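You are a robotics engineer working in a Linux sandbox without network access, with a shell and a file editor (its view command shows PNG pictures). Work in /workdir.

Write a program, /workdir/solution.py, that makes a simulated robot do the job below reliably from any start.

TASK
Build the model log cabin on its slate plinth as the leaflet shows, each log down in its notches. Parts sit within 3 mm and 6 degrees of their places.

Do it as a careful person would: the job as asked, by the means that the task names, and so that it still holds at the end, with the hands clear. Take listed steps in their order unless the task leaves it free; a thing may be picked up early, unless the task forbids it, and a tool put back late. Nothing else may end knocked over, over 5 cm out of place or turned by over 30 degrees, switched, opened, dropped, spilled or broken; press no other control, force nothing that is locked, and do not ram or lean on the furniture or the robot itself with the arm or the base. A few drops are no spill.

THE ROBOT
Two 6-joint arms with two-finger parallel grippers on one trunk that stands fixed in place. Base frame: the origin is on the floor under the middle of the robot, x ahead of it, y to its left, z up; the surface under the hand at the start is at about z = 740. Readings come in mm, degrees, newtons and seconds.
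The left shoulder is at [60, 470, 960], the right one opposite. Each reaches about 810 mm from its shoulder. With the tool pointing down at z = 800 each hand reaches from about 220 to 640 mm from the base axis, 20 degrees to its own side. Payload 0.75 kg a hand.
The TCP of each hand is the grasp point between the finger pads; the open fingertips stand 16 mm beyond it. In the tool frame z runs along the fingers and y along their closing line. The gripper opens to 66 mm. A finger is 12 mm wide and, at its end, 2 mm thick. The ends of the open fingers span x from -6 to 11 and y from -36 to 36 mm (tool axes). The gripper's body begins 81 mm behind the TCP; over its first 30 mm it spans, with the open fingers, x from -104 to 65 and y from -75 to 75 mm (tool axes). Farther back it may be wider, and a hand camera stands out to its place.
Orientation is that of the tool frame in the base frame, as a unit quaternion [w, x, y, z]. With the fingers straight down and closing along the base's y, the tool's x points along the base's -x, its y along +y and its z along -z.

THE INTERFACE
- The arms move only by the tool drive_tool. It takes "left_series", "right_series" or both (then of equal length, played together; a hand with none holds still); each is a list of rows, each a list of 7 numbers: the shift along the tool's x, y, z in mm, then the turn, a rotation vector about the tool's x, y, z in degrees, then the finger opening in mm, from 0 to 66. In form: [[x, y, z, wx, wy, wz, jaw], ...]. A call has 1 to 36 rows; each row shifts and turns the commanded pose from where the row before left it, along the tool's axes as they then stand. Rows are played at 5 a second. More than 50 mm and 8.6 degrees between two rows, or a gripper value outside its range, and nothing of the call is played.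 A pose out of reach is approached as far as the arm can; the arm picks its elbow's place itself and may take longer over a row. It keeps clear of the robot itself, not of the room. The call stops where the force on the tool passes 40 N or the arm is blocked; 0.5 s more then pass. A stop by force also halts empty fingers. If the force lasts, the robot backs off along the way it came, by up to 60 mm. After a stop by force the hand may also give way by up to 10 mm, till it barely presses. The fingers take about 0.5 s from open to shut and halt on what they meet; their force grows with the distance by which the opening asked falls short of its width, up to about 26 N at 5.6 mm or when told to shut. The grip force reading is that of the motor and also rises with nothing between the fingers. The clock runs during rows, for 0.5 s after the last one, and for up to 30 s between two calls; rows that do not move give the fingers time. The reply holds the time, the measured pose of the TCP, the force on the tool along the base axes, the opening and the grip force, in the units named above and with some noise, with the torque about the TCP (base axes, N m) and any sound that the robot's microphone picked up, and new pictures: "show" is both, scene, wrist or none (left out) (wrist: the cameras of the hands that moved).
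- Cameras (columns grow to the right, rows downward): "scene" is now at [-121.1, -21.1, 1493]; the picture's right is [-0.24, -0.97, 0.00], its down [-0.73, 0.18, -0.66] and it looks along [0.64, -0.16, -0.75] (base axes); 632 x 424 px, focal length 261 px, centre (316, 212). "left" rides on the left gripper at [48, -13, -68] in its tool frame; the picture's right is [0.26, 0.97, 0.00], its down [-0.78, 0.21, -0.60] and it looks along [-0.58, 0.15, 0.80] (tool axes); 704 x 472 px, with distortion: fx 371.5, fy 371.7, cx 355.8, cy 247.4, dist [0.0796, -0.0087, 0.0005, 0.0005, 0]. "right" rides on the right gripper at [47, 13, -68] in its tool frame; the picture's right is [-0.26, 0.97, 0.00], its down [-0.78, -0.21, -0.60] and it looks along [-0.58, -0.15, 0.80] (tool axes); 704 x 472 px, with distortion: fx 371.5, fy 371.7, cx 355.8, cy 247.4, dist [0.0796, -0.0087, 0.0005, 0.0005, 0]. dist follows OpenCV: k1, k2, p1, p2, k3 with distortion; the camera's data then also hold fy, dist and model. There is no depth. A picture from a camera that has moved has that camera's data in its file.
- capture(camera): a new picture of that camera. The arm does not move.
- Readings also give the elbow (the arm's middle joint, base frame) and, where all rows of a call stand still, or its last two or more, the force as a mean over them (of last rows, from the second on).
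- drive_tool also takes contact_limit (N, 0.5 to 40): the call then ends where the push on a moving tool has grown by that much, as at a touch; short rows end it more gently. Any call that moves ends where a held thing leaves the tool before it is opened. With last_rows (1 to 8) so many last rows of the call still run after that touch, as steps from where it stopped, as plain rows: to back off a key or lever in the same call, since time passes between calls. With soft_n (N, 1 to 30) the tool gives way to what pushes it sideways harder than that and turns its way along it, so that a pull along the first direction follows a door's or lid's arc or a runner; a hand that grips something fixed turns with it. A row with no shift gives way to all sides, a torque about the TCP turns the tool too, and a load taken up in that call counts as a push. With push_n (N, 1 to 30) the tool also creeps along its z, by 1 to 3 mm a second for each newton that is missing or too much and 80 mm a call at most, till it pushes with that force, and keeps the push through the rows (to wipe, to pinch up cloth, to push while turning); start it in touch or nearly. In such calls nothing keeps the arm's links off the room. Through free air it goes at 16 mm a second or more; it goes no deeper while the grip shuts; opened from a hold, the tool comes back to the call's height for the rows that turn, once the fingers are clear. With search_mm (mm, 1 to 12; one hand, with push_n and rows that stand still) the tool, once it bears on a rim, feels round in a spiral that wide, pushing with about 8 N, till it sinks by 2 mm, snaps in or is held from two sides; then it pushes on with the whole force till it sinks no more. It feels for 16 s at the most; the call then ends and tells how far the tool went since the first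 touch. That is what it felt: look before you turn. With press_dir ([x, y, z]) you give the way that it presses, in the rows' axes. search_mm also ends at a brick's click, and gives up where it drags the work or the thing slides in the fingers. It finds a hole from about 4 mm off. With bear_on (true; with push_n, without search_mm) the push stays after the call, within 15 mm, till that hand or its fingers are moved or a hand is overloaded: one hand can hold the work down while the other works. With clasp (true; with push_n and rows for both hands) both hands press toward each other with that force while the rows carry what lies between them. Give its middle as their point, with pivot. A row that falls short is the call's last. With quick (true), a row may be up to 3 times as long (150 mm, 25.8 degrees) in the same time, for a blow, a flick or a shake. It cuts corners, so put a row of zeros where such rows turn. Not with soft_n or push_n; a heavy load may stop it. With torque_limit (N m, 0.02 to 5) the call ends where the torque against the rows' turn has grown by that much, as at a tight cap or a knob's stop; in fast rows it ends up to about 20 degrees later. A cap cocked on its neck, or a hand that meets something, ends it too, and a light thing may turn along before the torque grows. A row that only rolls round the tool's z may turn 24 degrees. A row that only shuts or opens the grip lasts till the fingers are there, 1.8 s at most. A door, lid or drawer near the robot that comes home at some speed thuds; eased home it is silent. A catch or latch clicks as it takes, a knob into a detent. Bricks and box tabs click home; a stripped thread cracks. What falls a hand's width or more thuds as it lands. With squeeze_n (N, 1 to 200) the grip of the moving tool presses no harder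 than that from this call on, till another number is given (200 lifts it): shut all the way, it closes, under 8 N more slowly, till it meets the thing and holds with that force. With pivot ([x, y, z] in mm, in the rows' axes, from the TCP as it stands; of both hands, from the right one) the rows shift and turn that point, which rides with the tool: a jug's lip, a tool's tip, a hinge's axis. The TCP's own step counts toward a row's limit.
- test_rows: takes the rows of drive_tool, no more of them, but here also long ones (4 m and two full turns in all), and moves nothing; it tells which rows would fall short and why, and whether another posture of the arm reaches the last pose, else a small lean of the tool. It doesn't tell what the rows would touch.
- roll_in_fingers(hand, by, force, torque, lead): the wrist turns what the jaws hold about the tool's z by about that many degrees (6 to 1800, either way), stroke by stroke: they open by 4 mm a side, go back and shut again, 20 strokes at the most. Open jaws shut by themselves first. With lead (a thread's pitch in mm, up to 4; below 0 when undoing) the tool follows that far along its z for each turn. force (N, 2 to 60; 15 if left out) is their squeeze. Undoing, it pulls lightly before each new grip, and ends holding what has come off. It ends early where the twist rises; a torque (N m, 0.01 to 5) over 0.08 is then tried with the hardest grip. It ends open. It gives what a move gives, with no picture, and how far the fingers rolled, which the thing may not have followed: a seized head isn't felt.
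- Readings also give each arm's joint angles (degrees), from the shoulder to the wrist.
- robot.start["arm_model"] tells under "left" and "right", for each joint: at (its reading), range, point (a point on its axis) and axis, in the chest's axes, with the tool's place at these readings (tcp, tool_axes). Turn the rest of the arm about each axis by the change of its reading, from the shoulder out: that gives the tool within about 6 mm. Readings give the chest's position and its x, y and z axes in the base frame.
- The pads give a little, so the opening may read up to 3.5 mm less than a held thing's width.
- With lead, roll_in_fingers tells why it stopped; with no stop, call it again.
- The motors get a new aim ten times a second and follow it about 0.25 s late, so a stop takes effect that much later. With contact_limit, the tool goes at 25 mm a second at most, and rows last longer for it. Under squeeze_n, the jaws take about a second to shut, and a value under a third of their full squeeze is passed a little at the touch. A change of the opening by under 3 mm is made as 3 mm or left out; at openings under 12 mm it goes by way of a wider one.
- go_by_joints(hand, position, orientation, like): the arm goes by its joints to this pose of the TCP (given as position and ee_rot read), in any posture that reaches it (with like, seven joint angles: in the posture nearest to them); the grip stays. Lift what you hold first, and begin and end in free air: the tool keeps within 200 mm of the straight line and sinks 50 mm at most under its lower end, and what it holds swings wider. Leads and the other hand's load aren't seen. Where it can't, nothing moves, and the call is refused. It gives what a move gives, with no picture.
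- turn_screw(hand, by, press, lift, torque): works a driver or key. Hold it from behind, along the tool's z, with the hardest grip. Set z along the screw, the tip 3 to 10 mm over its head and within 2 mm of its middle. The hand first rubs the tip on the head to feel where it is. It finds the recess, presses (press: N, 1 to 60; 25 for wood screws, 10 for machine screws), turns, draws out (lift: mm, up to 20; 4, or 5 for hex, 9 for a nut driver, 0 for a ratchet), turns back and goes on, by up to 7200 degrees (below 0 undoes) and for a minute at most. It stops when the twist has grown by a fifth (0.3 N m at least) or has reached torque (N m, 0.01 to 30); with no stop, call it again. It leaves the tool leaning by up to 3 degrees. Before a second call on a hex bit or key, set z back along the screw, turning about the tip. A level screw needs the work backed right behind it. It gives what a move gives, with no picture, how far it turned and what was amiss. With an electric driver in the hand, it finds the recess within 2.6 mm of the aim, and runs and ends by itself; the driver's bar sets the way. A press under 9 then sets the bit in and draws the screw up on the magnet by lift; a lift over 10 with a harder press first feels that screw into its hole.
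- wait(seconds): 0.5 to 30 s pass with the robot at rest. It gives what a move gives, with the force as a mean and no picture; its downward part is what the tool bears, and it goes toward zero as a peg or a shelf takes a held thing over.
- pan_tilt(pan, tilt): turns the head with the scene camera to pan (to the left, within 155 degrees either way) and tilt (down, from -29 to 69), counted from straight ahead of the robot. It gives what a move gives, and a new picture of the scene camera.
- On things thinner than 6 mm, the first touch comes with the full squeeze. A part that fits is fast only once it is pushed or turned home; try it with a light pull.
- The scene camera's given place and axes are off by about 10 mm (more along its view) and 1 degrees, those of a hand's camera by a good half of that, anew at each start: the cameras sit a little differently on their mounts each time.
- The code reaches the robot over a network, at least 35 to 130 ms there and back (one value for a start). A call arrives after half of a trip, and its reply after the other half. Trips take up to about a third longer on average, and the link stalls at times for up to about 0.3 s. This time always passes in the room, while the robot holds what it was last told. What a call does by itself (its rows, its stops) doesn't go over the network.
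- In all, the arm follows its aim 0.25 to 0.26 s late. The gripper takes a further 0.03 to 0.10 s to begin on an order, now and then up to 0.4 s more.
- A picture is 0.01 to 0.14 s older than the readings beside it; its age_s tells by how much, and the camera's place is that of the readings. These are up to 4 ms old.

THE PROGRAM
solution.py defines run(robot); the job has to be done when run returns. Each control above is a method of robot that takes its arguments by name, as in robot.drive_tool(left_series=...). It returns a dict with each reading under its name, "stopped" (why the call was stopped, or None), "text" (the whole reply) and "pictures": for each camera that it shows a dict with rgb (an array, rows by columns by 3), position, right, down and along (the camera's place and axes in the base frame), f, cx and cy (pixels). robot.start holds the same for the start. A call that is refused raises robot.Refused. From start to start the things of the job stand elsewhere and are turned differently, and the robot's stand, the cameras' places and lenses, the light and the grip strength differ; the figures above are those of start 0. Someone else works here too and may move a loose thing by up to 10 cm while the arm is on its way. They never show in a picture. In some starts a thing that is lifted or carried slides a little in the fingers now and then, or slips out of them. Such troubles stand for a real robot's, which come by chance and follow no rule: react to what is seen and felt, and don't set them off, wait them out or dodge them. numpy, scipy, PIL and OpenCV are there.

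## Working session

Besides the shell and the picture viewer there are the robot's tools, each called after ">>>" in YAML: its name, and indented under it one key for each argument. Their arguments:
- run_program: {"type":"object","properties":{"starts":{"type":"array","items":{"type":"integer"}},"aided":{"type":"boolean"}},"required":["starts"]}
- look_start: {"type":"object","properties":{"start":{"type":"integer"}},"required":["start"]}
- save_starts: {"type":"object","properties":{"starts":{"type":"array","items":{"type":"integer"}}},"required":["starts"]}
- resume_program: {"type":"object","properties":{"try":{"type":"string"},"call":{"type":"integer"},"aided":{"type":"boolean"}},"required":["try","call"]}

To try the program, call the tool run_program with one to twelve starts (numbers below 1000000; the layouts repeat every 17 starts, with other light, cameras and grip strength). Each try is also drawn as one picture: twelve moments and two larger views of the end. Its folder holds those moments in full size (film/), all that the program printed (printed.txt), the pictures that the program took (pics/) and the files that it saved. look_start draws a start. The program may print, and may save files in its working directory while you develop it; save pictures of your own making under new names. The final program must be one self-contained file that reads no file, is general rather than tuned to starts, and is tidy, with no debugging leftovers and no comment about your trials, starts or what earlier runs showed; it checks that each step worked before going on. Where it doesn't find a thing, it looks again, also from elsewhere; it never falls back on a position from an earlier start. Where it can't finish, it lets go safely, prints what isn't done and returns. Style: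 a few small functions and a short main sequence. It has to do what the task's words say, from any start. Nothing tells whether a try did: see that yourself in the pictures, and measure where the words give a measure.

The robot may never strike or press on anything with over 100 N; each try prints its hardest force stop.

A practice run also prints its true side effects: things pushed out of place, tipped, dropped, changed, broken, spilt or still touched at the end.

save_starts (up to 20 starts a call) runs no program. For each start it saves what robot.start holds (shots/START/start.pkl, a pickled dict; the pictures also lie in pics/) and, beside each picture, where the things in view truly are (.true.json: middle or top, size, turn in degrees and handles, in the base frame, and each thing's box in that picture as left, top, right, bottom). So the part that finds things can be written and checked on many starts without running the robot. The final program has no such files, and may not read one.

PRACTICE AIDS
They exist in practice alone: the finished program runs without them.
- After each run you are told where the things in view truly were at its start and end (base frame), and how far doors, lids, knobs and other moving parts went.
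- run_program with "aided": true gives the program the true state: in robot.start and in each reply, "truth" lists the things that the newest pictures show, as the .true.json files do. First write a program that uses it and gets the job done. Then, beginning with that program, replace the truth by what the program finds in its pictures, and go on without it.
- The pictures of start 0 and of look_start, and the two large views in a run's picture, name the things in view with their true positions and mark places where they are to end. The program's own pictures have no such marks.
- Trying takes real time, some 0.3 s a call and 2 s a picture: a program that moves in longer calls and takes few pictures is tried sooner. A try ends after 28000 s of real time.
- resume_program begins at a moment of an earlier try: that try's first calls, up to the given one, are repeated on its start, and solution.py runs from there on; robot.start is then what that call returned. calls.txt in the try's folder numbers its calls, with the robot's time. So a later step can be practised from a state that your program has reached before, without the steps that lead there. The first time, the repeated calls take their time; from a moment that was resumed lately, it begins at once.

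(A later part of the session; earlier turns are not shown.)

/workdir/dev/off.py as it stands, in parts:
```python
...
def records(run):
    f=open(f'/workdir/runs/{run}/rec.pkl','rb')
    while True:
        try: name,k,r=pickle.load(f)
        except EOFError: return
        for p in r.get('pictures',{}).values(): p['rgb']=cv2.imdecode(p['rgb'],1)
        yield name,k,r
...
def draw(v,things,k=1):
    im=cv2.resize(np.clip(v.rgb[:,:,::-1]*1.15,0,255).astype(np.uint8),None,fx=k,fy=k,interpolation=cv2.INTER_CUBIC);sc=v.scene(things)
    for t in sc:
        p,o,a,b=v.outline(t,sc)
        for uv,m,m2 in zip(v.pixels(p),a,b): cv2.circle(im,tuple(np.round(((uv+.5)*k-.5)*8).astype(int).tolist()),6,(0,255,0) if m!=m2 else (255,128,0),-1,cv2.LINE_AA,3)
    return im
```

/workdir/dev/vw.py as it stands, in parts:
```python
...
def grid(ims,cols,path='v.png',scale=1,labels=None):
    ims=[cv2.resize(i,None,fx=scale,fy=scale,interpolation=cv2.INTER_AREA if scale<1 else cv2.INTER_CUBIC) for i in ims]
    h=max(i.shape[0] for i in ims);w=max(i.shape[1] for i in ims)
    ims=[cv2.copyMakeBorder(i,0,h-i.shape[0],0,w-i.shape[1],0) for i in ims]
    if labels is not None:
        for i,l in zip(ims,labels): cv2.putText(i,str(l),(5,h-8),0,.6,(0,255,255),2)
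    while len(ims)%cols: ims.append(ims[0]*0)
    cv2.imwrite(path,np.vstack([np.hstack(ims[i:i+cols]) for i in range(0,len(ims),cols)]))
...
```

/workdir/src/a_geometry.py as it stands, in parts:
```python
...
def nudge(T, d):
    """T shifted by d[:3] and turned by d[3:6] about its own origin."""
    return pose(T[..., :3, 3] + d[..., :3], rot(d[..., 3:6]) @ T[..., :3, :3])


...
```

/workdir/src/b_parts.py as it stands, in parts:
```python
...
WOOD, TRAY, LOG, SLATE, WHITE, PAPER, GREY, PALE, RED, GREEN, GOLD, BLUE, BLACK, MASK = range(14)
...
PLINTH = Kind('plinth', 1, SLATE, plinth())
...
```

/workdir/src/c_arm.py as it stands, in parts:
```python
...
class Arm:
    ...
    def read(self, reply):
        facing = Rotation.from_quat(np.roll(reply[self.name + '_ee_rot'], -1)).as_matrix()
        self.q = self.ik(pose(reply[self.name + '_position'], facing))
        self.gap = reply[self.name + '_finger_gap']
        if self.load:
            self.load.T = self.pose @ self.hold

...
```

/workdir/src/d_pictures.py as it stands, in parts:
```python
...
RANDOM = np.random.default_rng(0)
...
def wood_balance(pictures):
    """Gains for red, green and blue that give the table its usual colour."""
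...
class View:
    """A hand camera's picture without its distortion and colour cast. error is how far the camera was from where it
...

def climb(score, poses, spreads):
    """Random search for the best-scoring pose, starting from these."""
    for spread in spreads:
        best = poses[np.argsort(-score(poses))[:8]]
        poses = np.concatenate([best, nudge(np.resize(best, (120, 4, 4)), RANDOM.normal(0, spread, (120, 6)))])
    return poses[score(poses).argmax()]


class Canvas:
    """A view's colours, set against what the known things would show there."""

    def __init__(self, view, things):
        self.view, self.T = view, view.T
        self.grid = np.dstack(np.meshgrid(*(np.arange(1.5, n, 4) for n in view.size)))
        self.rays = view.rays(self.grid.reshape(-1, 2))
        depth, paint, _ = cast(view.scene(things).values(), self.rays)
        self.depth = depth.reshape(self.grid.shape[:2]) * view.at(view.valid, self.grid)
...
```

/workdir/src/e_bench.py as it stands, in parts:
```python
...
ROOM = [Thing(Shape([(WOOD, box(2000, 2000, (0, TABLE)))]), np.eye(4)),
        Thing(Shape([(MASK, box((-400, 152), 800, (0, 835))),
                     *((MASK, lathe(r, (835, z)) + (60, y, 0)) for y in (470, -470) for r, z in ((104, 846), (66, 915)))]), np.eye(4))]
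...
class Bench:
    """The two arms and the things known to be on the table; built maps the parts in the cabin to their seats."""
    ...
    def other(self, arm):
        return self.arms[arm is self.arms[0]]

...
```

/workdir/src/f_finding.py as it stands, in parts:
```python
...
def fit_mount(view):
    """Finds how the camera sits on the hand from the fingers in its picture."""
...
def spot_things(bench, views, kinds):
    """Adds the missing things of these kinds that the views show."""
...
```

```bash
cd /workdir/src; cat f_finding.py x_rec.py x_exp6.py build.py; cat ../dev/off.py ../dev/t14.py ../dev/fake.py
```

```text
# ---------------------------------------------------------------- finding things

LEVEL, FREE = np.array([1, 1, .02, .02, .02, 1]), np.ones(6)


def fit_mount(view):
    """Finds how the camera sits on the hand from the fingers in its picture."""
    arm, gap = view.arm, norm(view.fingers[0].T[:3, 3] - view.fingers[1].T[:3, 3])
    both, fits, view.fingers = Shape(finger(1, gap) + finger(-1, gap)), [], []
    while len(fits) < 40 and (len(fits) < 6 or max(share for share, _ in fits) < .8):
        hand = Thing(both, pose(RANDOM.normal(0, 4 * bool(fits), 3)) @ view.tool)
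        fits.append((fit([view], [hand], {hand: doubt([8, 8, 8, .15, .15, .15])}, [(12, 8, 5), (4, 2, 1)])[hand][0], hand.T))
    arm.mount = inv(max(fits, key=lambda f: f[0])[1]) @ view.T
    return max(f[0] for f in fits), len(fits)


def tally(canvases, kind, poses, count=90):
    return np.sum([canvas.votes(kind, poses, count) for canvas in canvases], 0)


def scorer(canvases, kind):
    return lambda poses: (1, -2) @ tally(canvases, kind, poses)


def guess(canvas, rays, witnesses, kind, rest):
    """The pose, resting that way, in which the kind best accounts for the patch on these rays."""
    n = 500
    points, _, paints = kind.skin
    R = rot(RANDOM.uniform(0, 360, (n, 1)) * Z) @ rest
    floor = RANDOM.choice([TABLE, TRAY_TOP], n) - (kind.corners @ rest[2]).min() if kind.grips else TABLE
    spot = np.einsum('nij,nj->ni', R, RANDOM.choice(points[paints == kind.paint], n))
    poses = pose(canvas.spots(RANDOM.choice(rays, n), floor + spot[:, 2]) - spot, R)
    size = norm(kind.high - kind.low) / 25
    spreads = [LEVEL * [size, size, 0, 0, 0, 6] * s for s in (2, 1.5, 1, .6, .4, .25)]
    return climb(scorer(witnesses, kind), poses, spreads + [FREE * s for s in (2, 2, 1.5, 1) if kind.grips])


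def settle(thing):
    """Makes a thing that is about level on the table or a tray lie exactly so; tells whether it is."""
    ups = (thing.kind.rests[:, None] @ thing.kind.alike[:, :3, :3])[:, :, 2].reshape(-1, 3) @ thing.T[:3, :3].T
    tip = np.degrees(np.cross(ups[ups[:, 2].argmax()], Z))
    T = nudge(thing.T, np.r_[0, 0, 0, tip])
    above = apply(T, thing.kind.corners)[:, 2].min() - np.array([TABLE, TRAY_TOP]) if thing.kind.grips else T[2, 3:] - TABLE
    if norm(tip) > 5 or norm(apply(T, thing.kind.corners) - apply(thing.T, thing.kind.corners), axis=1).max() > 2 or np.abs(above).min() > 2:
        return False
    thing.T = pose(-above[np.abs(above).argmin()] * Z) @ T
    return True


def refit(thing, views, things, width=5):
    """Fits one thing to the views, trying a log on each of its sides; returns the share of its outline found."""
    fits = []
    for roll in thing.kind.rests if thing.kind in (LONG, SHORT) else [np.eye(3)]:
        trial = Thing(thing.kind, thing.T @ pose(R=roll))
        scene, spread = [trial, *(t for t in things if t is not thing)], FREE if thing.kind.grips else LEVEL
        share, count = fit(views, scene, {trial: doubt(3 * spread)}, [(width, 3), (2, 1.2)], [trial])[trial]
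        fits.append((share * min(count / 20, 1), trial.T))
    share, thing.T = max(fits, key=lambda f: f[0])
    return share


def overlap(thing, things):
    points = apply(thing.T, thing.kind.skin[0])
    return -min([np.percentile(t.distance(points), 3) for t in things if t is not thing], default=0)


def spot_things(bench, views, kinds):
    """Adds the missing things of these kinds that the views show."""
    canvases = [Canvas(view, bench.things + ROOM[1:]) for view in views]
    for paint in dict.fromkeys(kind.paint for kind in kinds):
        duds = []
        while wanted := [k for k in kinds if k.paint == paint and len(bench.all(k)) < k.count]:
            patches = [(canvas, rays, canvas.spots(rays.mean(0), TABLE + 25)) for canvas in canvases for rays in canvas.blobs(paint)]
            patches = [p for p in patches if sum(norm(p[2] - dud) < 40 for dud in duds) < 2]
            if not patches or len(duds) > 8:
                break
            canvas, rays, place = max(patches, key=lambda p: len(p[1]) * RANDOM.uniform(.6, 1))
            thing = explain(canvas, rays, place, canvases, wanted, bench.things)
            if not thing:
                duds.append(place)
                continue
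            stands = [Thing(STANDS[thing.kind], thing.T)] if thing.kind in STANDS and thing.T[2, 2] > .9 else []
            for new, canvas in itertools.product([thing, *stands], canvases):
                canvas.add(new)
            bench.things += [thing, *stands]


def explain(canvas, rays, place, canvases, kinds, things):
    """The thing that accounts for a patch of colour, if its colours and its outline bear it out."""
    witnesses = sorted(canvases, key=lambda c: -c.prospect(place) - 9 * (c is canvas))[:5]
    guesses = [Thing(kind, guess(canvas, rays, witnesses, kind, rest))
               for kind in kinds for rest in kind.rests[:1 if kind in (LONG, SHORT) else None]]
    votes = np.array([tally(witnesses, g.kind, g.T[None], 600)[:, 0] * g.kind.area for g in guesses])
    (right, wrong), thing = max(zip(votes, guesses), key=lambda v: v[0] @ (1, -2))
    share = refit(thing, [c.view for c in witnesses], things) if right > 1.2 * wrong else 0
    P('  explain', thing.kind.name, len(rays), place, 'q %.2f share %.2f' % (right / (right + wrong + 1e-9), share), thing.T[:3, 3], thing.T[2, :3], overlap(thing, things)) ##
    return thing if share > .3 and overlap(thing, things + ROOM) < 5 else None


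def take_bearings(view, plinth):
    """Turns a view until the plinth lies where it shows; tells whether that worked."""
    spreads = [np.array([12, 12, 6, 1, 1, 3]) * s for s in (1.5, 1, 1, .7, .5, .3, .2)]
    seen = climb(scorer([Canvas(view, ROOM[1:])], PLINTH), plinth.T[None], spreads)
    view.error[:6] = offset(plinth.T @ inv(seen) @ view.T, view.arm.camera(view.q, view.arm.error))
    share, count = fit([view], [plinth], {view: doubt([25, 25, 25, 5, 5, 5, .3])}, [(12, 8), (6, 4), (3, 1.5)])[plinth]
    P('bearings', view.arm.name, view.error, round(share, 2), count) ##
    return share > .4 and count > 60


def calibrate(bench, views, passes):
    """Fits the arms' errors and all things to these views together."""
    things = {t: doubt(5 * (LEVEL if settle(t) else FREE)) for t in bench.things}
    unknowns = things | {v: doubt(STEADY + [.4]) for v in views} | {arm: doubt(ARM_DOUBT) for arm in bench.arms}
    return fit(views, bench.things, unknowns, passes)


import pickle, time, os, traceback
np.set_printoptions(suppress=True, linewidth=200, precision=2)
_OUT = None
def P(*a):
    global _OUT
    _OUT = _OUT or open('out.txt', 'w')
    print(*a, file=_OUT, flush=True)
class Rec:
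    n = 0
    def __init__(s, robot):
        s.r = robot; s.start = robot.start; s.Refused = robot.Refused; s.f = open('rec.pkl', 'wb'); s.put('start', {}, s.start)
    def put(s, name, k, r):
        r = dict(r); r['pictures'] = {c: dict(p, rgb=cv2.imencode('.png', p['rgb'])[1]) for c, p in r.get('pictures', {}).items()}
        pickle.dump((name, k, r), s.f); s.f.flush()
    def __getattr__(s, name):
        def call(**k):
            r = getattr(s.r, name)(**k); Rec.n += 1; Rec.last = r; s.put(name, k, r); return r
        return call
def run(robot):
    robot=Rec(robot);b=Bench(robot);R,L=b.arms
    c=np.array([x['centre'] for x in robot.start['truth'] if 'plinth' in x['name']][0],float) if isinstance(robot.start['truth'],list) else P(robot.start['truth'])
    for a in (L,R):
        a.move([a.home]);b.snap(a);a.set_jaw(30);b.snap(a)
    P(Rec.last.keys())
    for arm,d,dist,bs in((R,(0,0,0),320,(180,270,0,90)),(R,(-30,-310,0),350,(90,0,270,180)),(R,(-30,200,0),330,(210,300)),(L,(0,60,0),380,(90,135,180)),(L,(-20,330,0),350,(180,90,0,270))):
        for i,x in enumerate(bs):
            t=time.process_time();v=b.look(c+d,dist,side(x,22+20*(i%2)),[arm]);P(arm.name,d,x,len(v),arm.q,arm.pose[:3,3],time.process_time()-t)
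"""build.py [final | extra files...]: concatenates the sources; lines ending in ## are dev-only."""
import sys,glob,os
os.chdir(os.path.dirname(os.path.abspath(__file__)))
s=''.join(open(f).read() for f in sorted(glob.glob('[a-w]_*.py')))
if sys.argv[1:]==['final']:
    s=''.join(l for l in s.splitlines(True) if not l.rstrip().endswith('##'))
else:
    s+=''.join(open(f).read() for f in ['x_rec.py']+sys.argv[1:])
compile(s,'solution.py','exec');open('../solution.py','w').write(s);print(s.count('\n'),'lines')
import sys,pickle,json,types,time;sys.path.insert(0,'/workdir')
import solution as S
from solution import *
from vw import grid
S.P=print
def records(run):
    f=open(f'/workdir/runs/{run}/rec.pkl','rb')
    while True:
        try: name,k,r=pickle.load(f)
        except EOFError: return
        for p in r.get('pictures',{}).values(): p['rgb']=cv2.imdecode(p['rgb'],1)
        yield name,k,r
def truth(n):
    return [({'cabin plinth':PLINTH,'long log':LONG,'short log':SHORT,'gable':GABLE}[x['name']],np.array(x['centre']),x['yaw']) for x in json.load(open(f'/workdir/shots/{n%17}/pics/000_scene.true.json'))['things']]
def draw(v,things,k=1):
    im=cv2.resize(np.clip(v.rgb[:,:,::-1]*1.15,0,255).astype(np.uint8),None,fx=k,fy=k,interpolation=cv2.INTER_CUBIC);sc=v.scene(things)
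    for t in sc:
        p,o,a,b=v.outline(t,sc)
        for uv,m,m2 in zip(v.pixels(p),a,b): cv2.circle(im,tuple(np.round(((uv+.5)*k-.5)*8).astype(int).tolist()),6,(0,255,0) if m!=m2 else (255,128,0),-1,cv2.LINE_AA,3)
    return im
from off import *
def survey(run,show=None):
    recs=list(records(run));b=Bench(types.SimpleNamespace(start=recs[0][2]));A={a.name:a for a in b.arms};views=[];n=0;t0=time.time()
    for a in b.arms: a.balance=wood_balance([r['pictures'][a.name] for _,_,r in recs if a.name in r['pictures']][:3]);print(a.balance)
    for name,k,r in recs:
        if name=='drive_tool': [a.read(r) for a in b.arms]
        if name=='capture':
            a=A[k['camera']];v=View(r['pictures'][a.name],a,b.other(a));n+=1
            if n<=4: m=a.mount;print('mount',fit_mount(v),offset(a.mount,m))
            else: views.append(v)
    spot_things(b,views[:1],[PLINTH]);pl=b.things[0]
    good=[v for v in views[:4]+views[10:13] if take_bearings(v,pl)]
    print(calibrate(b,good,[(3,),(4,2),(2,1)])[pl],time.time()-t0)
    for a in b.arms: print(a.error)
    spot_things(b,views,KINDS);print(time.time()-t0)
    calibrate(b,views,[(6,4),(3,2)]);f=calibrate(b,views,[(2,1.2)]);print(time.time()-t0)
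    for a in b.arms: print(a.error)
    E=np.array([v.error for v in views]);print('view err',E.std(0),np.abs(E).max(0),E[:,6].mean())
    print(' | '.join('%s %.2f z%.1f %s'%(t.kind.name,f[t][0],t.T[2,3],'' if abs(t.T[2,2])>.9999 else t.T[2,:3]) for t in b.things))
    if show: grid([draw(views[i],b.things) for i in show],3,scale=.85)
    return b,views
if __name__=='__main__': survey(sys.argv[1],eval(sys.argv[2]))
import sys,pickle,json,os;sys.path.insert(0,'/workdir')
import solution as S,numpy as np
class Fake:
    Refused=KeyError
    def __init__(s,n):
        s.start=pickle.load(open(f'/workdir/shots/{n}/start.pkl','rb'));s.start['truth']=json.load(open(f'/workdir/shots/{n}/pics/000_scene.true.json'))['things']
        s.r=dict(s.start);s.T={h:S.pose(s.r[h+'_position'],S.Rotation.from_quat(np.roll(s.r[h+'_ee_rot'],-1)).as_matrix()) for h in('left','right')}
    def drive_tool(s,**k):
        for h in s.T:
            for row in k.get(h+'_series',[]):
                assert np.linalg.norm(row[:3])<=50 and np.linalg.norm(row[3:6])<=8.6,row
                s.T[h]=s.T[h]@S.pose(row[:3],S.rot(row[3:6]));s.r[h+'_finger_gap']=row[6]
            s.r[h+'_position']=s.T[h][:3,3];s.r[h+'_ee_rot']=np.roll(S.Rotation.from_matrix(s.T[h][:3,:3]).as_quat(),1)
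        return dict(s.r)
    def capture(s,camera): return dict(s.r)
if __name__=='__main__':
    os.chdir('/tmp');S.run(Fake(int(sys.argv[1])));print(open('out.txt').read())
```

```bash
cd /workdir/dev; cat vw.py; cat > t15.py <<'EOF'
from off import *
def load(run):
    recs=list(records(run));b=Bench(types.SimpleNamespace(start=recs[0][2]));A={a.name:a for a in b.arms};views=[];n=0
    for a in b.arms: a.balance=wood_balance([r['pictures'][a.name] for _,_,r in recs if a.name in r['pictures']][:3])
    for name,k,r in recs:
        if name=='drive_tool': [a.read(r) for a in b.arms]
        if name=='capture':
            a=A[k['camera']];v=View(r['pictures'][a.name],a,b.other(a));n+=1
            if n in(2,4): fit_mount(v)
            if n>4: views.append(v)
    return b,views
if __name__=='__main__':
    b,views=load(sys.argv[1])
    v=views[0]
    spot_things(b,views[:1],[PLINTH])
    ims=[draw(v,b.things)]
    for p in (SLATE,LOG,WHITE):
        ims.append(cv2.cvtColor(cv2.resize(((v.likeness>>p&1)*255).astype(np.uint8),v.size),cv2.COLOR_GRAY2BGR))
    c=Canvas(v,ROOM[1:]);ims.append(cv2.cvtColor(cv2.resize(np.clip(c.depth/2,0,255).astype(np.uint8),v.size),cv2.COLOR_GRAY2BGR))
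    grid(ims,3,scale=.8)
EOF
sed -i 's/max(share for share, _ in fits) < .8/max(share for share, _ in fits) < .55/; /return max(f\[0\] for f in fits), len(fits)/d' ../src/f_finding.py; python ../src/build.py; python t15.py 009_start3
```

```text
import pickle,cv2,numpy as np,sys
def grid(ims,cols,path='v.png',scale=1,labels=None):
    ims=[cv2.resize(i,None,fx=scale,fy=scale,interpolation=cv2.INTER_AREA if scale<1 else cv2.INTER_CUBIC) for i in ims]
    h=max(i.shape[0] for i in ims);w=max(i.shape[1] for i in ims)
    ims=[cv2.copyMakeBorder(i,0,h-i.shape[0],0,w-i.shape[1],0) for i in ims]
    if labels is not None:
        for i,l in zip(ims,labels): cv2.putText(i,str(l),(5,h-8),0,.6,(0,255,255),2)
    while len(ims)%cols: ims.append(ims[0]*0)
    cv2.imwrite(path,np.vstack([np.hstack(ims[i:i+cols]) for i in range(0,len(ims),cols)]))
if __name__=='__main__':
    L=pickle.load(open(sys.argv[1],'rb'));idx=eval(sys.argv[2])
    grid([L[i][2]['pictures'][L[i][0]]['rgb'][:,:,::-1].copy() for i in idx],int(sys.argv[3]),scale=float(sys.argv[4]),labels=idx)
941 lines
  explain plinth 2697 [ 357.97 -315.56  765.  ] q 0.74 share 0.15 [ 301.88 -343.34  740.  ] [-0. -0.  1.] 0
  explain plinth 2697 [ 357.97 -315.56  765.  ] q 0.84 share 0.53 [ 305.8  -300.82  739.99] [-0. -0.  1.] 0
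```

View /workdir/dev/v.png

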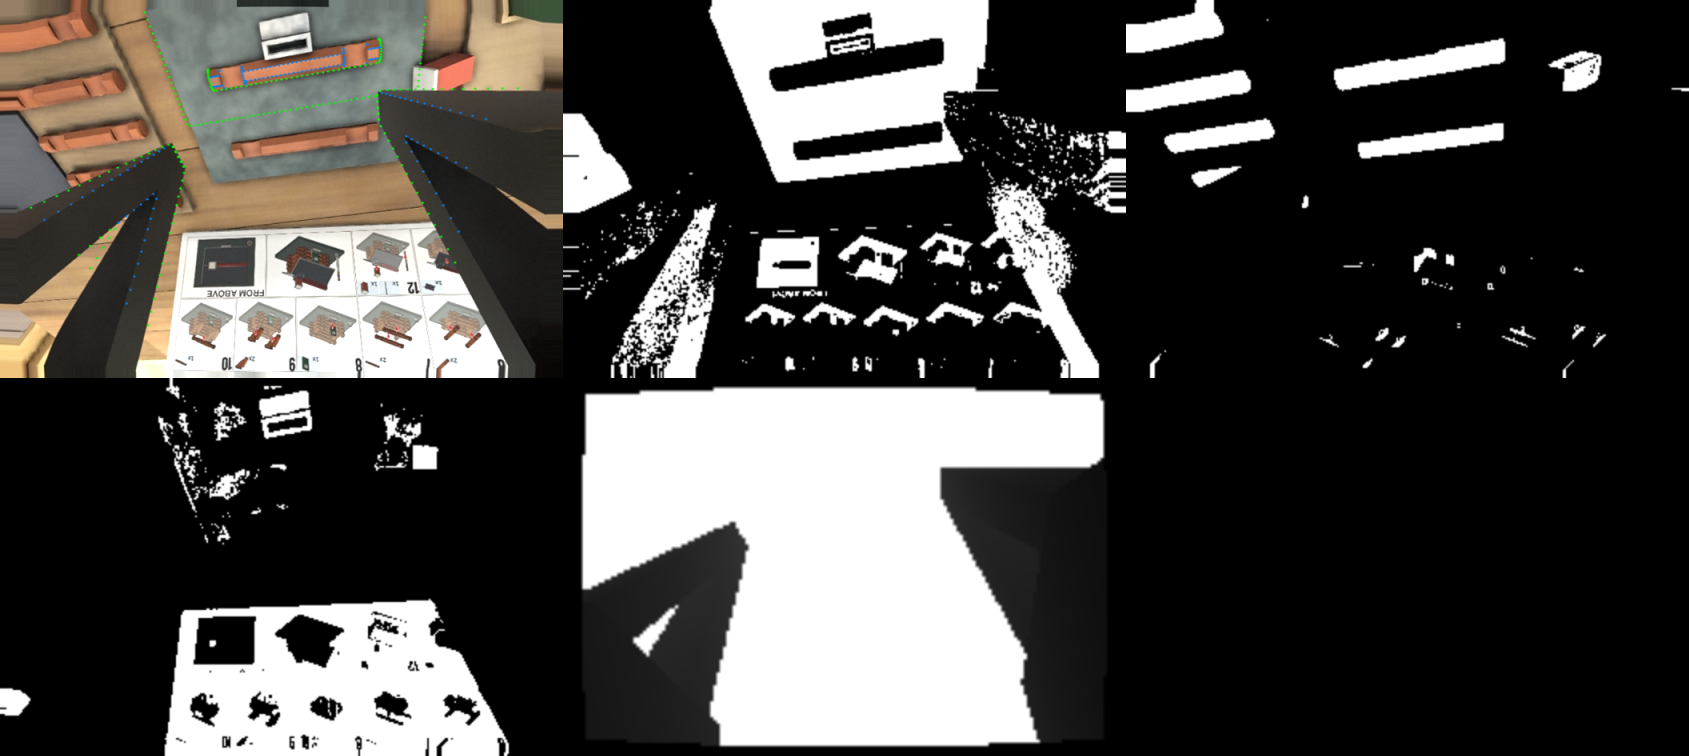

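```bash
cd /workdir/src; python - <<'EOF'
import re
s=open('d_pictures.py').read()
a=s.index('def climb');b=s.index('class Canvas')
s=s[:a]+'''def climb(score, poses, spreads):
    """Random search for the best-scoring pose: ever fewer of these poses are improved by ever smaller steps."""
    for k, spread in enumerate(spreads):
        best = poses[np.argsort(-score(poses))[:max(40 >> k, 3)]]
        steps = RANDOM.normal(0, spread, (10 + 90 // len(best), len(best), 6))
        steps[0] = 0
        tries = nudge(np.tile(best, (len(steps), 1, 1)), steps.reshape(-1, 6))
        poses = tries[score(tries).reshape(len(steps), -1).argmax(0) * len(best) + np.arange(len(best))]
    return poses[score(poses).argmax()]


'''+s[b:]
open('d_pictures.py','w').write(s)
s=open('f_finding.py').read()
s=s.replace("    n = 500\n","    n = 2000\n")
open('f_finding.py','w').write(s)
EOF
python build.py; cd ../dev; python -c "import scipy;print(scipy.__version__)"; time python t14.py 009_start3 0,5,8,10,13,15
```

```text
944 lines
1.16.1
[1.1  1.11 1.11]
[0.74 0.74 0.72]
mount None [-2.58 -5.23  5.01 -0.06 -0.06  0.23]
mount None [ 0.09  0.11 -0.3   0.02  0.02  0.04]
mount None [-8.72  0.35 -5.05  0.24 -0.09 -0.3 ]
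mount None [ 0.09 -0.01 -0.49  0.05 -0.01 -0.05]
  explain plinth 2697 [ 358.32 -316.12  765.  ] q 0.83 share 0.54 [ 306.09 -301.65  739.99] [-0. -0.  1.] 0
bearings right [-1.43 17.95 -0.08 -2.94 -0.3  -0.83  0.01] 0.57 125
bearings right [-13.08  17.13  -0.2   -2.79   0.94  -0.43  -0.01] 0.22 205
bearings right [ -2.83  20.68 -11.65   2.51   0.98  -3.86  -0.01] 0.05 343
bearings right [ 8.89 13.97 -0.97 -2.64 -0.68 -1.39 -0.  ] 0.29 258
bearings left [-1.02 13.87 14.76  0.02 -1.26 -3.25  0.05] 0.24 286
bearings left [11.17 21.82  3.07 -1.23 -0.77 -3.69 -0.07] 0.34 241
bearings left [ 1.68 19.67 18.32  2.36 -0.46 -2.64  0.02] 0.11 216
(np.float64(0.5693846882301516), 125) 1.2409493923187256
[-2.47 15.81  3.95 -0.47 -0.18  0.29  0.    0.89 -0.4  -1.94  0.79  0.53  0.    0.01 -0.    0.08 -0.01  0.01]
[0. 0. 0. 0. 0. 0. 0. 0. 0. 0. 0. 0. 0. 0. 0. 0. 0. 0.]
  explain leaflet 2035 [ 668.83 -336.9   765.  ] q 0.73 share 0.00 [ 883.1  -568.16  740.  ] [0. 0. 1.] -370.8755569458008
  explain leaflet 2035 [ 668.83 -336.9   765.  ] q 0.72 share 0.00 [ 891.22 -580.93  740.  ] [0. 0. 1.] -341.85098480224605
  explain leaflet 750 [ 671.6  -207.26  765.  ] q 0.77 share 0.06 [ 753.45 -366.36  740.  ] [-0.  0.  1.] -357.13258514404293
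  explain leaflet 870 [ 677.32 -288.57  765.  ] q 0.76 share 0.02 [ 759.73 -385.76  740.  ] [0. 0. 1.] -224.46713653564453
  explain leaflet 870 [ 677.32 -288.57  765.  ] q 0.76 share 0.10 [ 756.63 -370.03  740.  ] [-0.  0.  1.] -366.15753387451167
  explain leaflet 750 [ 671.6  -207.26  765.  ] q 0.75 share 0.16 [ 718.08 -330.07  740.  ] [-0. -0.  1.] -332.37244995117186
  explain leaflet 693 [ 385.78 -649.8   765.  ] q 0.76 share 0.01 [ 478.05 -984.42  740.  ] [ 0. -0.  1.] -387.39100982666014
  explain leaflet 693 [ 385.78 -649.8   765.  ] q 0.97 share 0.33 [  561.19 -1034.53   740.  ] [ 0. -0.  1.] -477.697041015625
  explain roof 290 [ 388.26 -689.75  765.  ] q 0.74 share 0.38 [ 404.51 -696.24  753.5 ] [ 0.07 -0.    1.  ] -100.22198181152343
  explain chimney 123 [ 385.34 -163.75  765.  ] q 0.62 share 0.35 [ 386.28 -140.12  762.07] [0.07 0.99 0.15] -1.3029404640197753
  explain door 146 [ 341.61 -125.72  765.  ] q 0.00 share 0.00 [ 363.09 -194.9   742.29] [-0.03  1.   -0.03] 1.5095238542556764
  explain door 146 [ 341.61 -125.72  765.  ] q 0.00 share 0.00 [ 367.43 -197.96  742.9 ] [0. 1. 0.] 2.2920686483383177
  explain door 34 [354.27 -66.86 765.  ] q 0.42 share 0.00 [ 339.4 -124.8  743.8] [-0.01  0.05  1.  ] -33.647416305541995
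  explain door 34 [354.27 -66.86 765.  ] q 0.41 share 0.00 [ 339.42 -123.23  746.09] [-0.05  0.09  0.99] -34.170097503662106
  explain door 2 [ 604.59 -333.25  765.  ] q 0.15 share 0.00 [ 662.36 -358.35  743.05] [-0.22  0.17  0.96] -258.17775634765627
  explain door 2 [ 604.59 -333.25  765.  ] q 0.15 share 0.00 [ 671.48 -356.31  742.84] [-0.22  0.06  0.97] -267.92347747802734
  explain flagpole 13 [ 561.71 -144.07  765.  ] q 0.52 share 0.00 [ 590.32 -289.3   742.54] [-0.05  1.   -0.01] -192.69056411743165
  explain flagpole 13 [ 561.71 -144.07  765.  ] q 0.51 share 0.00 [ 585.19 -285.74  750.33] [0.01 1.   0.02] -187.15549392700194
  explain flagpole 8 [ 625.8 -195.   765. ] q 0.53 share 0.00 [ 748.05 -240.14  747.07] [0.02 1.   0.01] -228.23301971435546
  explain flagpole 8 [ 625.8 -195.   765. ] q 0.53 share 0.00 [ 741.33 -237.53  754.56] [ 0.01  1.   -0.01] -221.7665902709961
  explain flagpole 6 [558.01 -88.68 765.  ] q 0.50 share 0.00 [ 733.22 -120.62  746.46] [-0.02  1.    0.01] -201.45119079589844
  explain flagpole 5 [499.67  43.8  765.  ] q 0.01 share 0.00 [571.79 251.72 749.63] [0.04 0.99 0.15] -297.6541110229492
  explain flagpole 6 [558.01 -88.68 765.  ] q 0.50 share 0.00 [ 734.27 -120.62  747.02] [ 0.05  1.   -0.  ] -202.51321594238283
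  explain flagpole 5 [499.67  43.8  765.  ] q 0.44 share 0.00 [ 471.43 -114.52  742.9 ] [0.01 0.01 1.  ] -67.57292716979981
  explain flagpole 4 [472.28 440.6  765.  ] q 0.93 share 0.00 [549.72 393.03 737.52] [0.02 1.   0.07] -538.9407849121094
  explain long log 575 [355.76 -59.91 765.  ] q 0.89 share 0.61 [359.24 -64.59 761.43] [ 0.04 -0.01  1.  ] -62.75700702667236
  explain short log 524 [ 221.27 -702.55  765.  ] q 0.80 share 0.34 [ 219.1  -687.35  758.58] [-0.08  1.    0.01] -84.82911972045898
  explain gable 451 [ 273.31 -700.72  765.  ] q 0.72 share 0.47 [ 271.46 -690.36  751.85] [0.   0.05 1.  ] -30.847115936279298
  explain short log 435 [ 425.83 -275.63  765.  ] q 0.71 share 0.24 [ 423.2  -294.14  764.11] [ 0.03  0.72 -0.69] -22.63072052001953
  explain short log 435 [ 425.83 -275.63  765.  ] q 0.71 share 0.24 [ 422.48 -294.25  764.01] [0.03 0.68 0.73] -20.938530578613282
  explain short log 347 [ 280.89 -544.11  765.  ] q 0.76 share 0.49 [ 283.29 -540.37  762.98] [-0.01 -0.07  1.  ] -25.53610008239746
  explain short log 352 [328.83  40.91 765.  ] q 0.90 share 0.52 [332.58  18.74 766.4 ] [-0.03 -0.02  1.  ] -12.20778221130371
  explain long log 333 [425.54  80.64 765.  ] q 0.88 share 0.59 [429.13  54.31 763.93] [ 0.    0.75 -0.67] -29.45236965179443
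  explain long log 347 [278.34  37.38 765.  ] q 0.87 share 0.54 [276.81  52.4  766.78] [ 0.02  0.73 -0.69] -26.714780769348142
  explain short log 316 [527.82  87.11 765.  ] q 0.92 share 0.52 [531.11  70.74 755.22] [-0.02  0.14  0.99] -62.49986587524414
  explain long log 289 [379.54  47.35 765.  ] q 0.90 share 0.58 [378.39  53.65 765.42] [-0.02  0.64  0.77] -24.575515899658203
  explain short log 308 [226.45  23.01 765.  ] q 0.81 share 0.47 [225.12  32.94 756.49] [-0.08  0.7   0.71] -32.21065803527832
  explain short log 279 [ 414.72 -333.18  765.  ] q 0.74 share 0.25 [ 423.11 -294.28  766.76] [0.08 0.69 0.72] -21.911983947753907
  explain short log 279 [ 414.72 -333.18  765.  ] q 0.72 share 0.26 [ 423.18 -294.03  767.37] [0.07 0.66 0.75] -21.74133415222168
  explain short log 249 [ 362.66 -468.03  765.  ] q 0.72 share 0.43 [ 370.56 -584.16  743.04] [ 0.05  0.64 -0.77] -6.172885680198669
  explain short log 249 [ 362.66 -468.03  765.  ] q 0.68 share 0.43 [ 369.71 -574.27  748.07] [0.07 0.   1.  ] -2.173437499999999
  explain long log 217 [ 333.94 -544.63  765.  ] q 0.54 share 0.00 [ 335.69 -604.58  749.58] [-0.11  0.14  0.99] -1.1007590866088868
  explain long log 221 [ 227.31 -541.24  765.  ] q 0.66 share 0.34 [ 217.63 -594.27  750.4 ] [-0.04  0.07  1.  ] 1.2256809163093567
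  explain long log 230 [ 314.84 -526.79  765.  ] q 0.13 share 0.00 [ 277.68 -638.39  758.65] [0. 0. 1.] 7.3668968296051025
  explain gable 244 [ 362.58 -467.26  765.  ] q 0.51 share 0.00 [ 423.56 -534.41  751.68] [0.06 0.05 1.  ] -25.274730339050294
  explain long log 136 [ 430.41 -577.05  765.  ] q 0.63 share 0.37 [ 432.75 -606.16  764.85] [-0.09 -0.02  1.  ] -0.575171318054199
  explain gable 156 [ 229.04 -717.3   765.  ] q 0.59 share 0.61 [ 217.17 -686.86  750.32] [-0.01 -0.03  1.  ] 2.130406179904938
  explain long log 147 [ 387.9  -557.31  765.  ] q 0.55 share 0.12 [ 445.12 -686.5   750.76] [ 0.02  1.   -0.03] 1.834329176425934
  explain tray 3547 [336.68  -7.14 765.  ] q 0.72 share 0.59 [354.49  -6.96 740.01] [ 0. -0.  1.] -9.037047872543335
  explain tray 1778 [ 297.38 -606.45  765.  ] q 0.39 share 0.00 [  52.51 -674.38  740.  ] [0. 0. 1.] -6.753393898010254
  explain tray 1778 [ 297.38 -606.45  765.  ] q 0.46 share 0.00 [  58.55 -636.83  740.  ] [0. 0. 1.] -8.51221004486084
  explain tray 935 [ 327.89 -517.22  765.  ] q 0.48 share 0.00 [ 194.51 -653.3   740.  ] [0. 0. 1.] -2.403318881988526
  explain tray 935 [ 327.89 -517.22  765.  ] q 0.43 share 0.00 [ 212.73 -653.17  740.  ] [0. 0. 1.] -3.1550747776031494
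  explain tray 360 [ 274.25 -519.42  765.  ] q 0.50 share 0.00 [  50.73 -634.83  740.  ] [0. 0. 1.] -5.901917600631713
  explain tray 360 [ 274.25 -519.42  765.  ] q 0.52 share 0.00 [ 172.95 -650.91  740.  ] [0. 0. 1.] -4.4051853466033934
  explain tray 411 [ 364.21 -535.25  765.  ] q 0.46 share 0.00 [ 203.92 -691.49  740.  ] [0. 0. 1.] -3.433713455200195
  explain tray 411 [ 364.21 -535.25  765.  ] q 0.47 share 0.00 [ 202.01 -645.73  740.  ] [0. 0. 1.] -4.1069789962768555
  explain tray 290 [ 456.31 -580.2   765.  ] q 0.43 share 0.00 [ 366.48 -658.18  740.  ] [0. 0. 1.] -2.0636507816314698
32.74708795547485
34.918811082839966
[-0.82 15.59 -0.66 -0.1   0.19  0.55  0.01 -0.   -0.33 -3.01  1.34 -0.8   0.11 -0.06 -0.02  0.21  0.02 -0.01]
[-4.99 15.02  1.48 -0.1   0.42 -0.37 -0.    0.18 -0.62  0.29 -1.08  0.92  0.08 -0.07  0.04  0.19  0.06  0.01]
view err [0.17 0.15 0.18 0.06 0.05 0.04 0.14] [0.44 0.28 0.46 0.12 0.08 0.08 0.4 ] -0.08247252779635664
plinth 0.23 z740.0  | leaflet 0.29 z740.0  | roof 0.74 z749.3  | chimney 0.71 z749.8 [-0.01  0.9   0.44] | long log 0.75 z758.7  | short log 0.76 z756.5 [-0.04  1.    0.01] | gable 0.76 z749.3  | short log 0.79 z758.6  | short log 0.68 z760.2 [-0.02  0.04  1.  ] | long log 0.74 z759.7 [-0.    0.79 -0.62] | long log 0.78 z759.1 [-0.    0.71 -0.71] | short log 0.65 z749.4 [-0.02 -0.03  1.  ] | long log 0.74 z760.0 [-0.    0.62  0.78] | short log 0.75 z759.1 [0.   0.71 0.71] | short log 0.53 z758.7  | long log 0.59 z758.1  | long log 0.52 z758.6  | gable 0.78 z749.3  | tray 0.77 z739.9 
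real	0m35.826s
user	0m37.459s
sys	0m2.233s
```

View /workdir/dev/v.png

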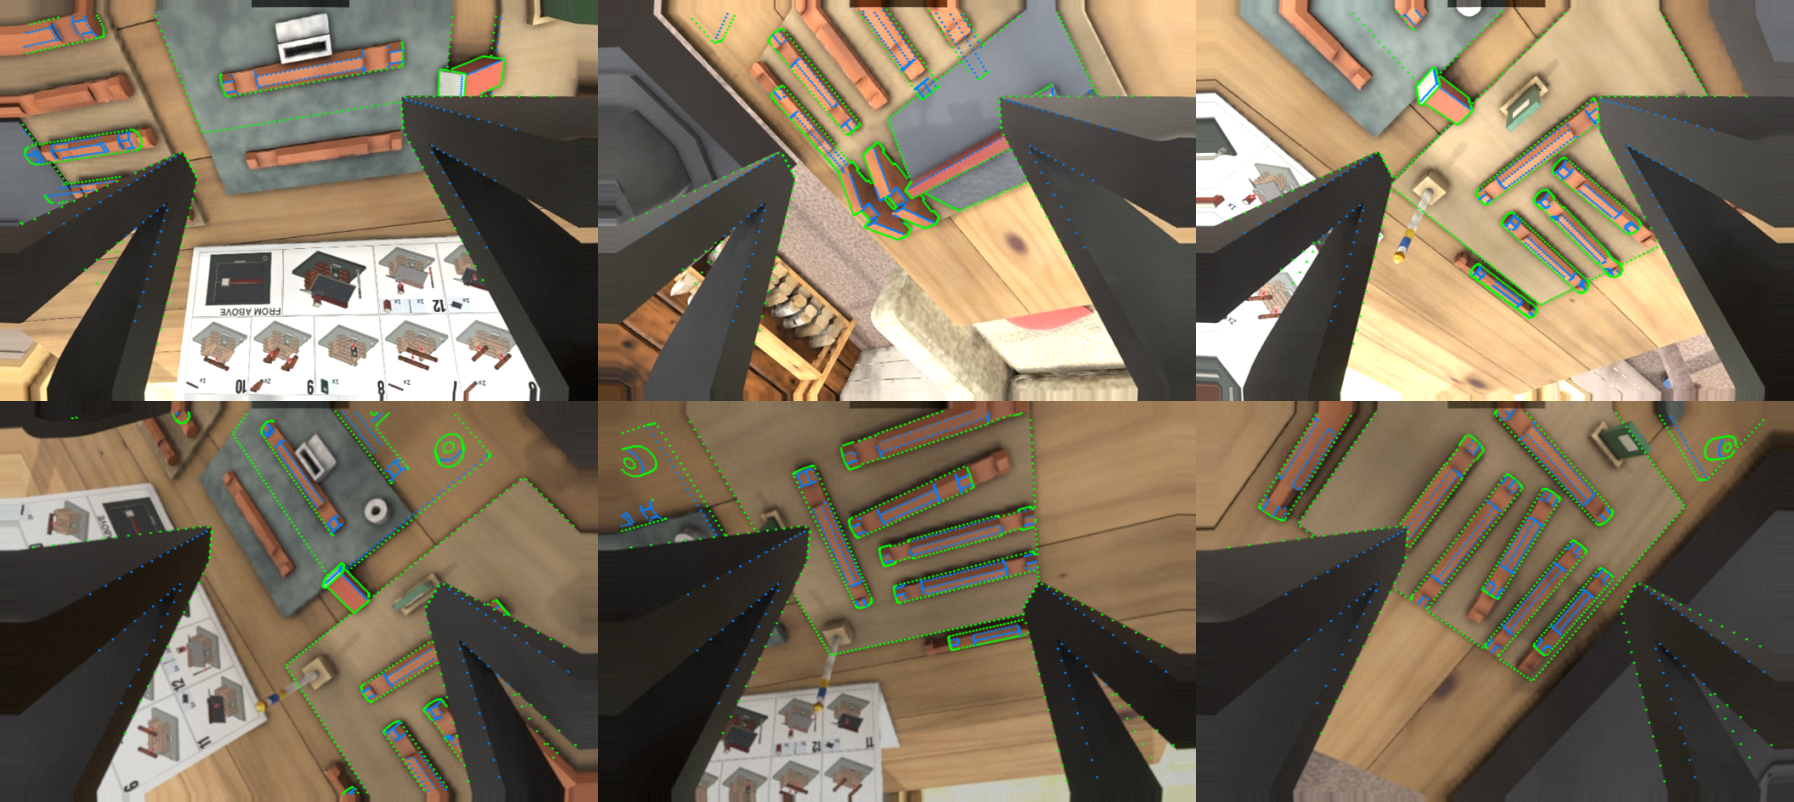

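```bash
cd /workdir/src; sed -i 's/(1, -2)/(1, -1)/g' f_finding.py; python build.py; cd ../dev; time python t14.py 009_start3 0,5,8,10,13,15
```

```text
944 lines
[1.1  1.11 1.11]
[0.74 0.74 0.72]
mount None [-2.58 -5.23  5.01 -0.06 -0.06  0.23]
mount None [ 0.09  0.11 -0.3   0.02  0.02  0.04]
mount None [-8.72  0.35 -5.05  0.24 -0.09 -0.3 ]
mount None [ 0.09 -0.01 -0.49  0.05 -0.01 -0.05]
  explain plinth 2697 [ 358.32 -316.12  765.  ] q 0.82 share 0.70 [ 385.94 -308.24  739.98] [-0. -0.  1.] 0
bearings right [-1.45 21.28 -1.09 -3.36 -0.34 -1.22 -0.13] 0.81 310
bearings right [-13.75  15.17   1.23  -2.71   1.02  -0.84   0.03] 0.79 375
bearings right [-2.6  12.4  -0.   -2.98  0.58 -1.3   0.16] 0.77 357
bearings right [ 9.64 18.51 -1.14 -3.03 -0.85 -1.75 -0.05] 0.82 292
bearings left [ 2.31 22.18  2.61 -1.59 -1.39 -3.97 -0.16] 0.79 393
bearings left [12.95 23.36  4.5  -1.13 -0.78 -4.16 -0.09] 0.76 444
bearings left [ 1.99 21.84  2.08 -1.56 -1.4  -3.98 -0.18] 0.8 391
(np.float64(0.7894178030888893), 2555) 1.713364839553833
[-1.06 15.96  0.36 -0.26  0.14  0.67  0.01 -0.03 -0.1  -2.92  1.23 -0.75  0.07 -0.01  0.02  0.18  0.1  -0.01]
[-5.54 14.79 -2.6   0.06 -0.17 -0.35 -0.    0.02 -0.76 -0.04 -0.66  0.71 -0.01  0.03 -0.    0.31  0.11  0.01]
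  explain leaflet 2018 [ 669.66 -328.14  765.  ] q 0.71 share 0.08 [ 707.99 -322.09  740.  ] [0. 0. 1.] -191.7620428466797
  explain leaflet 2018 [ 669.66 -328.14  765.  ] q 0.73 share 0.07 [ 710.21 -320.86  740.  ] [-0.  0.  1.] -193.67202880859375
  explain leaflet 780 [ 662.43 -197.16  765.  ] q 0.69 share 0.08 [ 735.23 -125.4   740.  ] [-0. -0.  1.] -165.56979721069337
  explain leaflet 785 [ 674.57 -251.59  765.  ] q 0.71 share 0.10 [ 728.54 -133.35  740.  ] [0. 0. 1.] -154.33443572998047
  explain leaflet 852 [ 676.57 -275.69  765.  ] q 0.69 share 0.11 [ 717.76 -126.28  740.  ] [0. 0. 1.] -162.13995986938477
  explain leaflet 771 [ 661.18 -198.13  765.  ] q 0.72 share 0.12 [ 732.68 -134.87  740.  ] [-0.  0.  1.] -134.2981478881836
  explain leaflet 628 [317.77 486.46 765.  ] q 0.57 share 0.00 [235.   366.15 740.  ] [0. 0. 1.] -527.0413830566406
  explain leaflet 567 [ 410.28 -645.86  765.  ] q 0.62 share 0.31 [ 532.32 -811.71  740.  ] [0. 0. 1.] -197.44835266113282
  explain roof 290 [ 382.95 -689.58  765.  ] q 0.83 share 0.70 [ 401.75 -694.8   749.14] [-0.01  0.    1.  ] 18.56701871871948
  explain roof 290 [ 382.95 -689.58  765.  ] q 0.84 share 0.71 [ 401.76 -694.79  749.15] [-0.01  0.    1.  ] 18.58086198806763
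  explain chimney 123 [ 377.98 -167.54  765.  ] q 0.71 share 0.66 [ 381.2 -149.8  750.6] [-0.02  0.92  0.4 ] -0.7130180740356445
  explain roof 60 [ 374.53 -800.41  765.  ] q 0.84 share 0.72 [ 401.28 -694.71  748.53] [-0.01  0.    1.  ] 17.726820220947268
  explain roof 60 [ 374.53 -800.41  765.  ] q 0.85 share 0.73 [ 401.26 -694.68  748.6 ] [-0.01  0.    1.  ] 17.802138252258302
  explain roof 16 [ 671.82 -344.64  765.  ] q 0.45 share 0.00 [ 641.34 -371.08  748.52] [-0.09 -0.    1.  ] -88.50363098144531
  explain roof 16 [ 671.82 -344.64  765.  ] q 0.46 share 0.00 [ 645.57 -367.98  747.66] [-0.13  0.02  0.99] -92.93004989624023
  explain roof 12 [ 675.08 -167.08  765.  ] q 0.36 share 0.00 [ 699.07 -200.89  734.95] [-0.06 -0.05  1.  ] -140.1345622253418
  explain roof 12 [ 675.08 -167.08  765.  ] q 0.34 share 0.00 [ 687.14 -200.57  744.51] [-0.05 -0.02  1.  ] -128.1561868286133
  explain roof 10 [ 629.74 -425.9   765.  ] q 0.42 share 0.00 [ 599.41 -449.    740.15] [-0. -0.  1.] -47.60192321777344
  explain door 146 [ 332.33 -131.73  765.  ] q 0.69 share 0.54 [ 325.51 -120.82  749.1 ] [-0.01  0.    1.  ] -28.51359878540039
  explain flagpole 13 [ 567.61 -151.05  765.  ] q 0.57 share 0.20 [ 578.8  -303.19  744.42] [ 0.03  1.   -0.01] -106.73339385986328
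  explain flagpole 13 [ 567.61 -151.05  765.  ] q 0.58 share 0.23 [ 571.68 -299.98  750.93] [-0.07  1.   -0.04] -99.94427688598634
  explain flagpole 8 [ 621.46 -187.43  765.  ] q 0.50 share 0.00 [ 719.38 -276.24  757.01] [ 0.02  1.   -0.04] -144.52032089233398
  explain flagpole 8 [ 621.46 -187.43  765.  ] q 0.53 share 0.00 [ 729.18 -255.65  754.32] [-0.01  1.   -0.  ] -148.45369094848633
  explain flagpole 6 [560.34 -84.27 765.  ] q 0.57 share 0.56 [ 473.6  -114.52  748.19] [-0.01  0.    1.  ] -74.22867782592773
  explain long log 488 [332.81  24.22 765.  ] q 0.95 share 0.59 [334.45   4.67 760.59] [ 0.   -0.03  1.  ] -38.2604354095459
  explain gable 524 [ 217.66 -699.71  765.  ] q 0.96 share 0.74 [ 216.31 -695.21  749.7 ] [ 0. -0.  1.] -146.94905548095704
  explain gable 451 [ 268.23 -695.7   765.  ] q 0.92 share 0.75 [ 268.2  -696.84  749.83] [-0.   -0.01  1.  ] -32.62405056762695
  explain long log 347 [274.46  40.52 765.  ] q 0.94 share 0.78 [275.    54.39 759.33] [ 0.   -0.01  1.  ] -28.344934463500977
  explain long log 358 [522.46  98.6  765.  ] q 0.96 share 0.73 [536.71  68.86 749.04] [-0.    1.   -0.05] -89.96254615783691
  explain long log 333 [428.06  82.69 765.  ] q 0.96 share 0.74 [431.58  56.87 759.33] [0.01 0.03 1.  ] -74.98490875244141
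  explain short log 347 [ 269.03 -542.24  765.  ] q 0.93 share 0.76 [ 273.31 -543.08  758.47] [ 0.   -0.02  1.  ] -28.868830108642577
  explain long log 308 [224.07  27.2  765.  ] q 0.91 share 0.79 [223.04  53.53 759.57] [ 0.   -0.01  1.  ] -32.204231796264644
  explain long log 318 [377.43  78.49 765.  ] q 0.97 share 0.76 [379.46  56.27 759.56] [-0.01 -0.03  1.  ] -23.363272705078124
  explain short log 230 [ 322.67 -532.96  765.  ] q 0.93 share 0.78 [ 325.32 -545.26  758.55] [-0.    0.01  1.  ] -32.19308357238769
  explain long log 219 [390.65 -64.59 765.  ] q 0.94 share 0.77 [355.11 -66.87 758.68] [0.   0.02 1.  ] -0.5813341045379639
  explain short log 221 [ 223.06 -548.44  765.  ] q 0.92 share 0.80 [ 221.21 -541.11  758.33] [ 0.01 -0.02  1.  ] -29.195189056396483
  explain short log 249 [ 380.46 -524.96  765.  ] q 0.93 share 0.75 [ 376.97 -547.23  759.49] [-0.    0.01  1.  ] -31.924879760742186
  explain short log 155 [ 428.71 -559.44  765.  ] q 0.92 share 0.77 [ 430.01 -548.42  758.69] [ 0.01  0.72 -0.69] -33.34096389770507
  explain short log 110 [ 379.45 -169.4   765.  ] q 0.31 share 0.00 [ 363.87 -202.65  759.22] [-0.02  0.02  1.  ] 7.07033224105835
  explain short log 119 [ 477.38 -586.72  765.  ] q 0.86 share 0.75 [ 481.95 -550.23  758.6 ] [0.01 0.   1.  ] -32.25736682891846
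  explain tray 3548 [334.86  -5.01 765.  ] q 0.79 share 0.78 [354.21  -5.4  739.97] [-0. -0.  1.] -5.25947491645813
  explain tray 1778 [ 287.49 -602.32  765.  ] q 0.42 share 0.00 [ 236.94 -563.77  740.  ] [0. 0. 1.] -6.87106740951538
  explain tray 1778 [ 287.49 -602.32  765.  ] q 0.47 share 0.00 [ 200.97 -503.99  740.  ] [0. 0. 1.] 5.812434301376343
  explain tray 937 [ 335.58 -522.81  765.  ] q 0.41 share 0.00 [ 371.19 -578.73  740.  ] [0. 0. 1.] 9.301441059112548
  explain tray 937 [ 335.58 -522.81  765.  ] q 0.46 share 0.00 [ 200.39 -507.89  740.  ] [0. 0. 1.] 5.806276721954346
  explain tray 289 [ 446.   -579.81  765.  ] q 0.44 share 0.00 [ 344.38 -541.4   740.  ] [0. 0. 1.] 5.812016582489013
  explain tray 310 [ 448.62 -563.3   765.  ] q 0.46 share 0.00 [ 370.9  -576.89  740.  ] [0. 0. 1.] 9.301447706222534
  explain tray 360 [ 285.42 -527.18  765.  ] q 0.42 share 0.00 [ 370.29 -577.09  740.  ] [0. 0. 1.] 9.301399011611938
  explain tray 360 [ 285.42 -527.18  765.  ] q 0.52 share 0.00 [ 199.26 -502.36  740.  ] [0. 0. 1.] 5.8062411975860595
  explain tray 224 [ 480.86 -540.63  765.  ] q 0.46 share 0.00 [ 369.56 -578.04  740.  ] [0. 0. 1.] 9.301379013061524
21.24270796775818
24.165356636047363
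[-1.61 15.65 -0.44 -0.16  0.12  0.64  0.01  0.15 -0.42 -3.03  1.35 -0.79  0.11  0.08 -0.02  0.25  0.02 -0.01]
[-8.21 15.52  1.52 -0.4   0.22 -0.2  -0.    0.79 -0.91  0.29 -1.05  0.92  0.08 -0.11  0.01  0.21  0.09  0.01]
view err [0.23 0.2  0.22 0.06 0.04 0.04 0.14] [0.61 0.29 0.59 0.12 0.08 0.08 0.35] -0.13219218235208277
plinth 0.80 z740.1  | leaflet 0.24 z740.0  | chimney 0.75 z749.5 [-0.01  0.9   0.45] | door 0.75 z749.3  | door holder 0.00 z749.1  | flagpole 0.65 z749.3  | pole holder 0.00 z748.2  | long log 0.64 z758.7  | gable 0.78 z749.3  | gable 0.75 z749.3  | long log 0.79 z758.7  | long log 0.74 z749.8 [-0.  1. -0.] | long log 0.74 z758.7  | short log 0.79 z758.6  | long log 0.78 z758.6  | long log 0.76 z758.7  | short log 0.79 z758.6  | long log 0.78 z758.7  | short log 0.81 z758.6  | short log 0.78 z758.7  | short log 0.77 z759.1 [-0.    0.71 -0.71] | short log 0.76 z758.6  | tray 0.79 z739.8 
real	0m25.249s
user	0m29.123s
sys	0m0.300s
```

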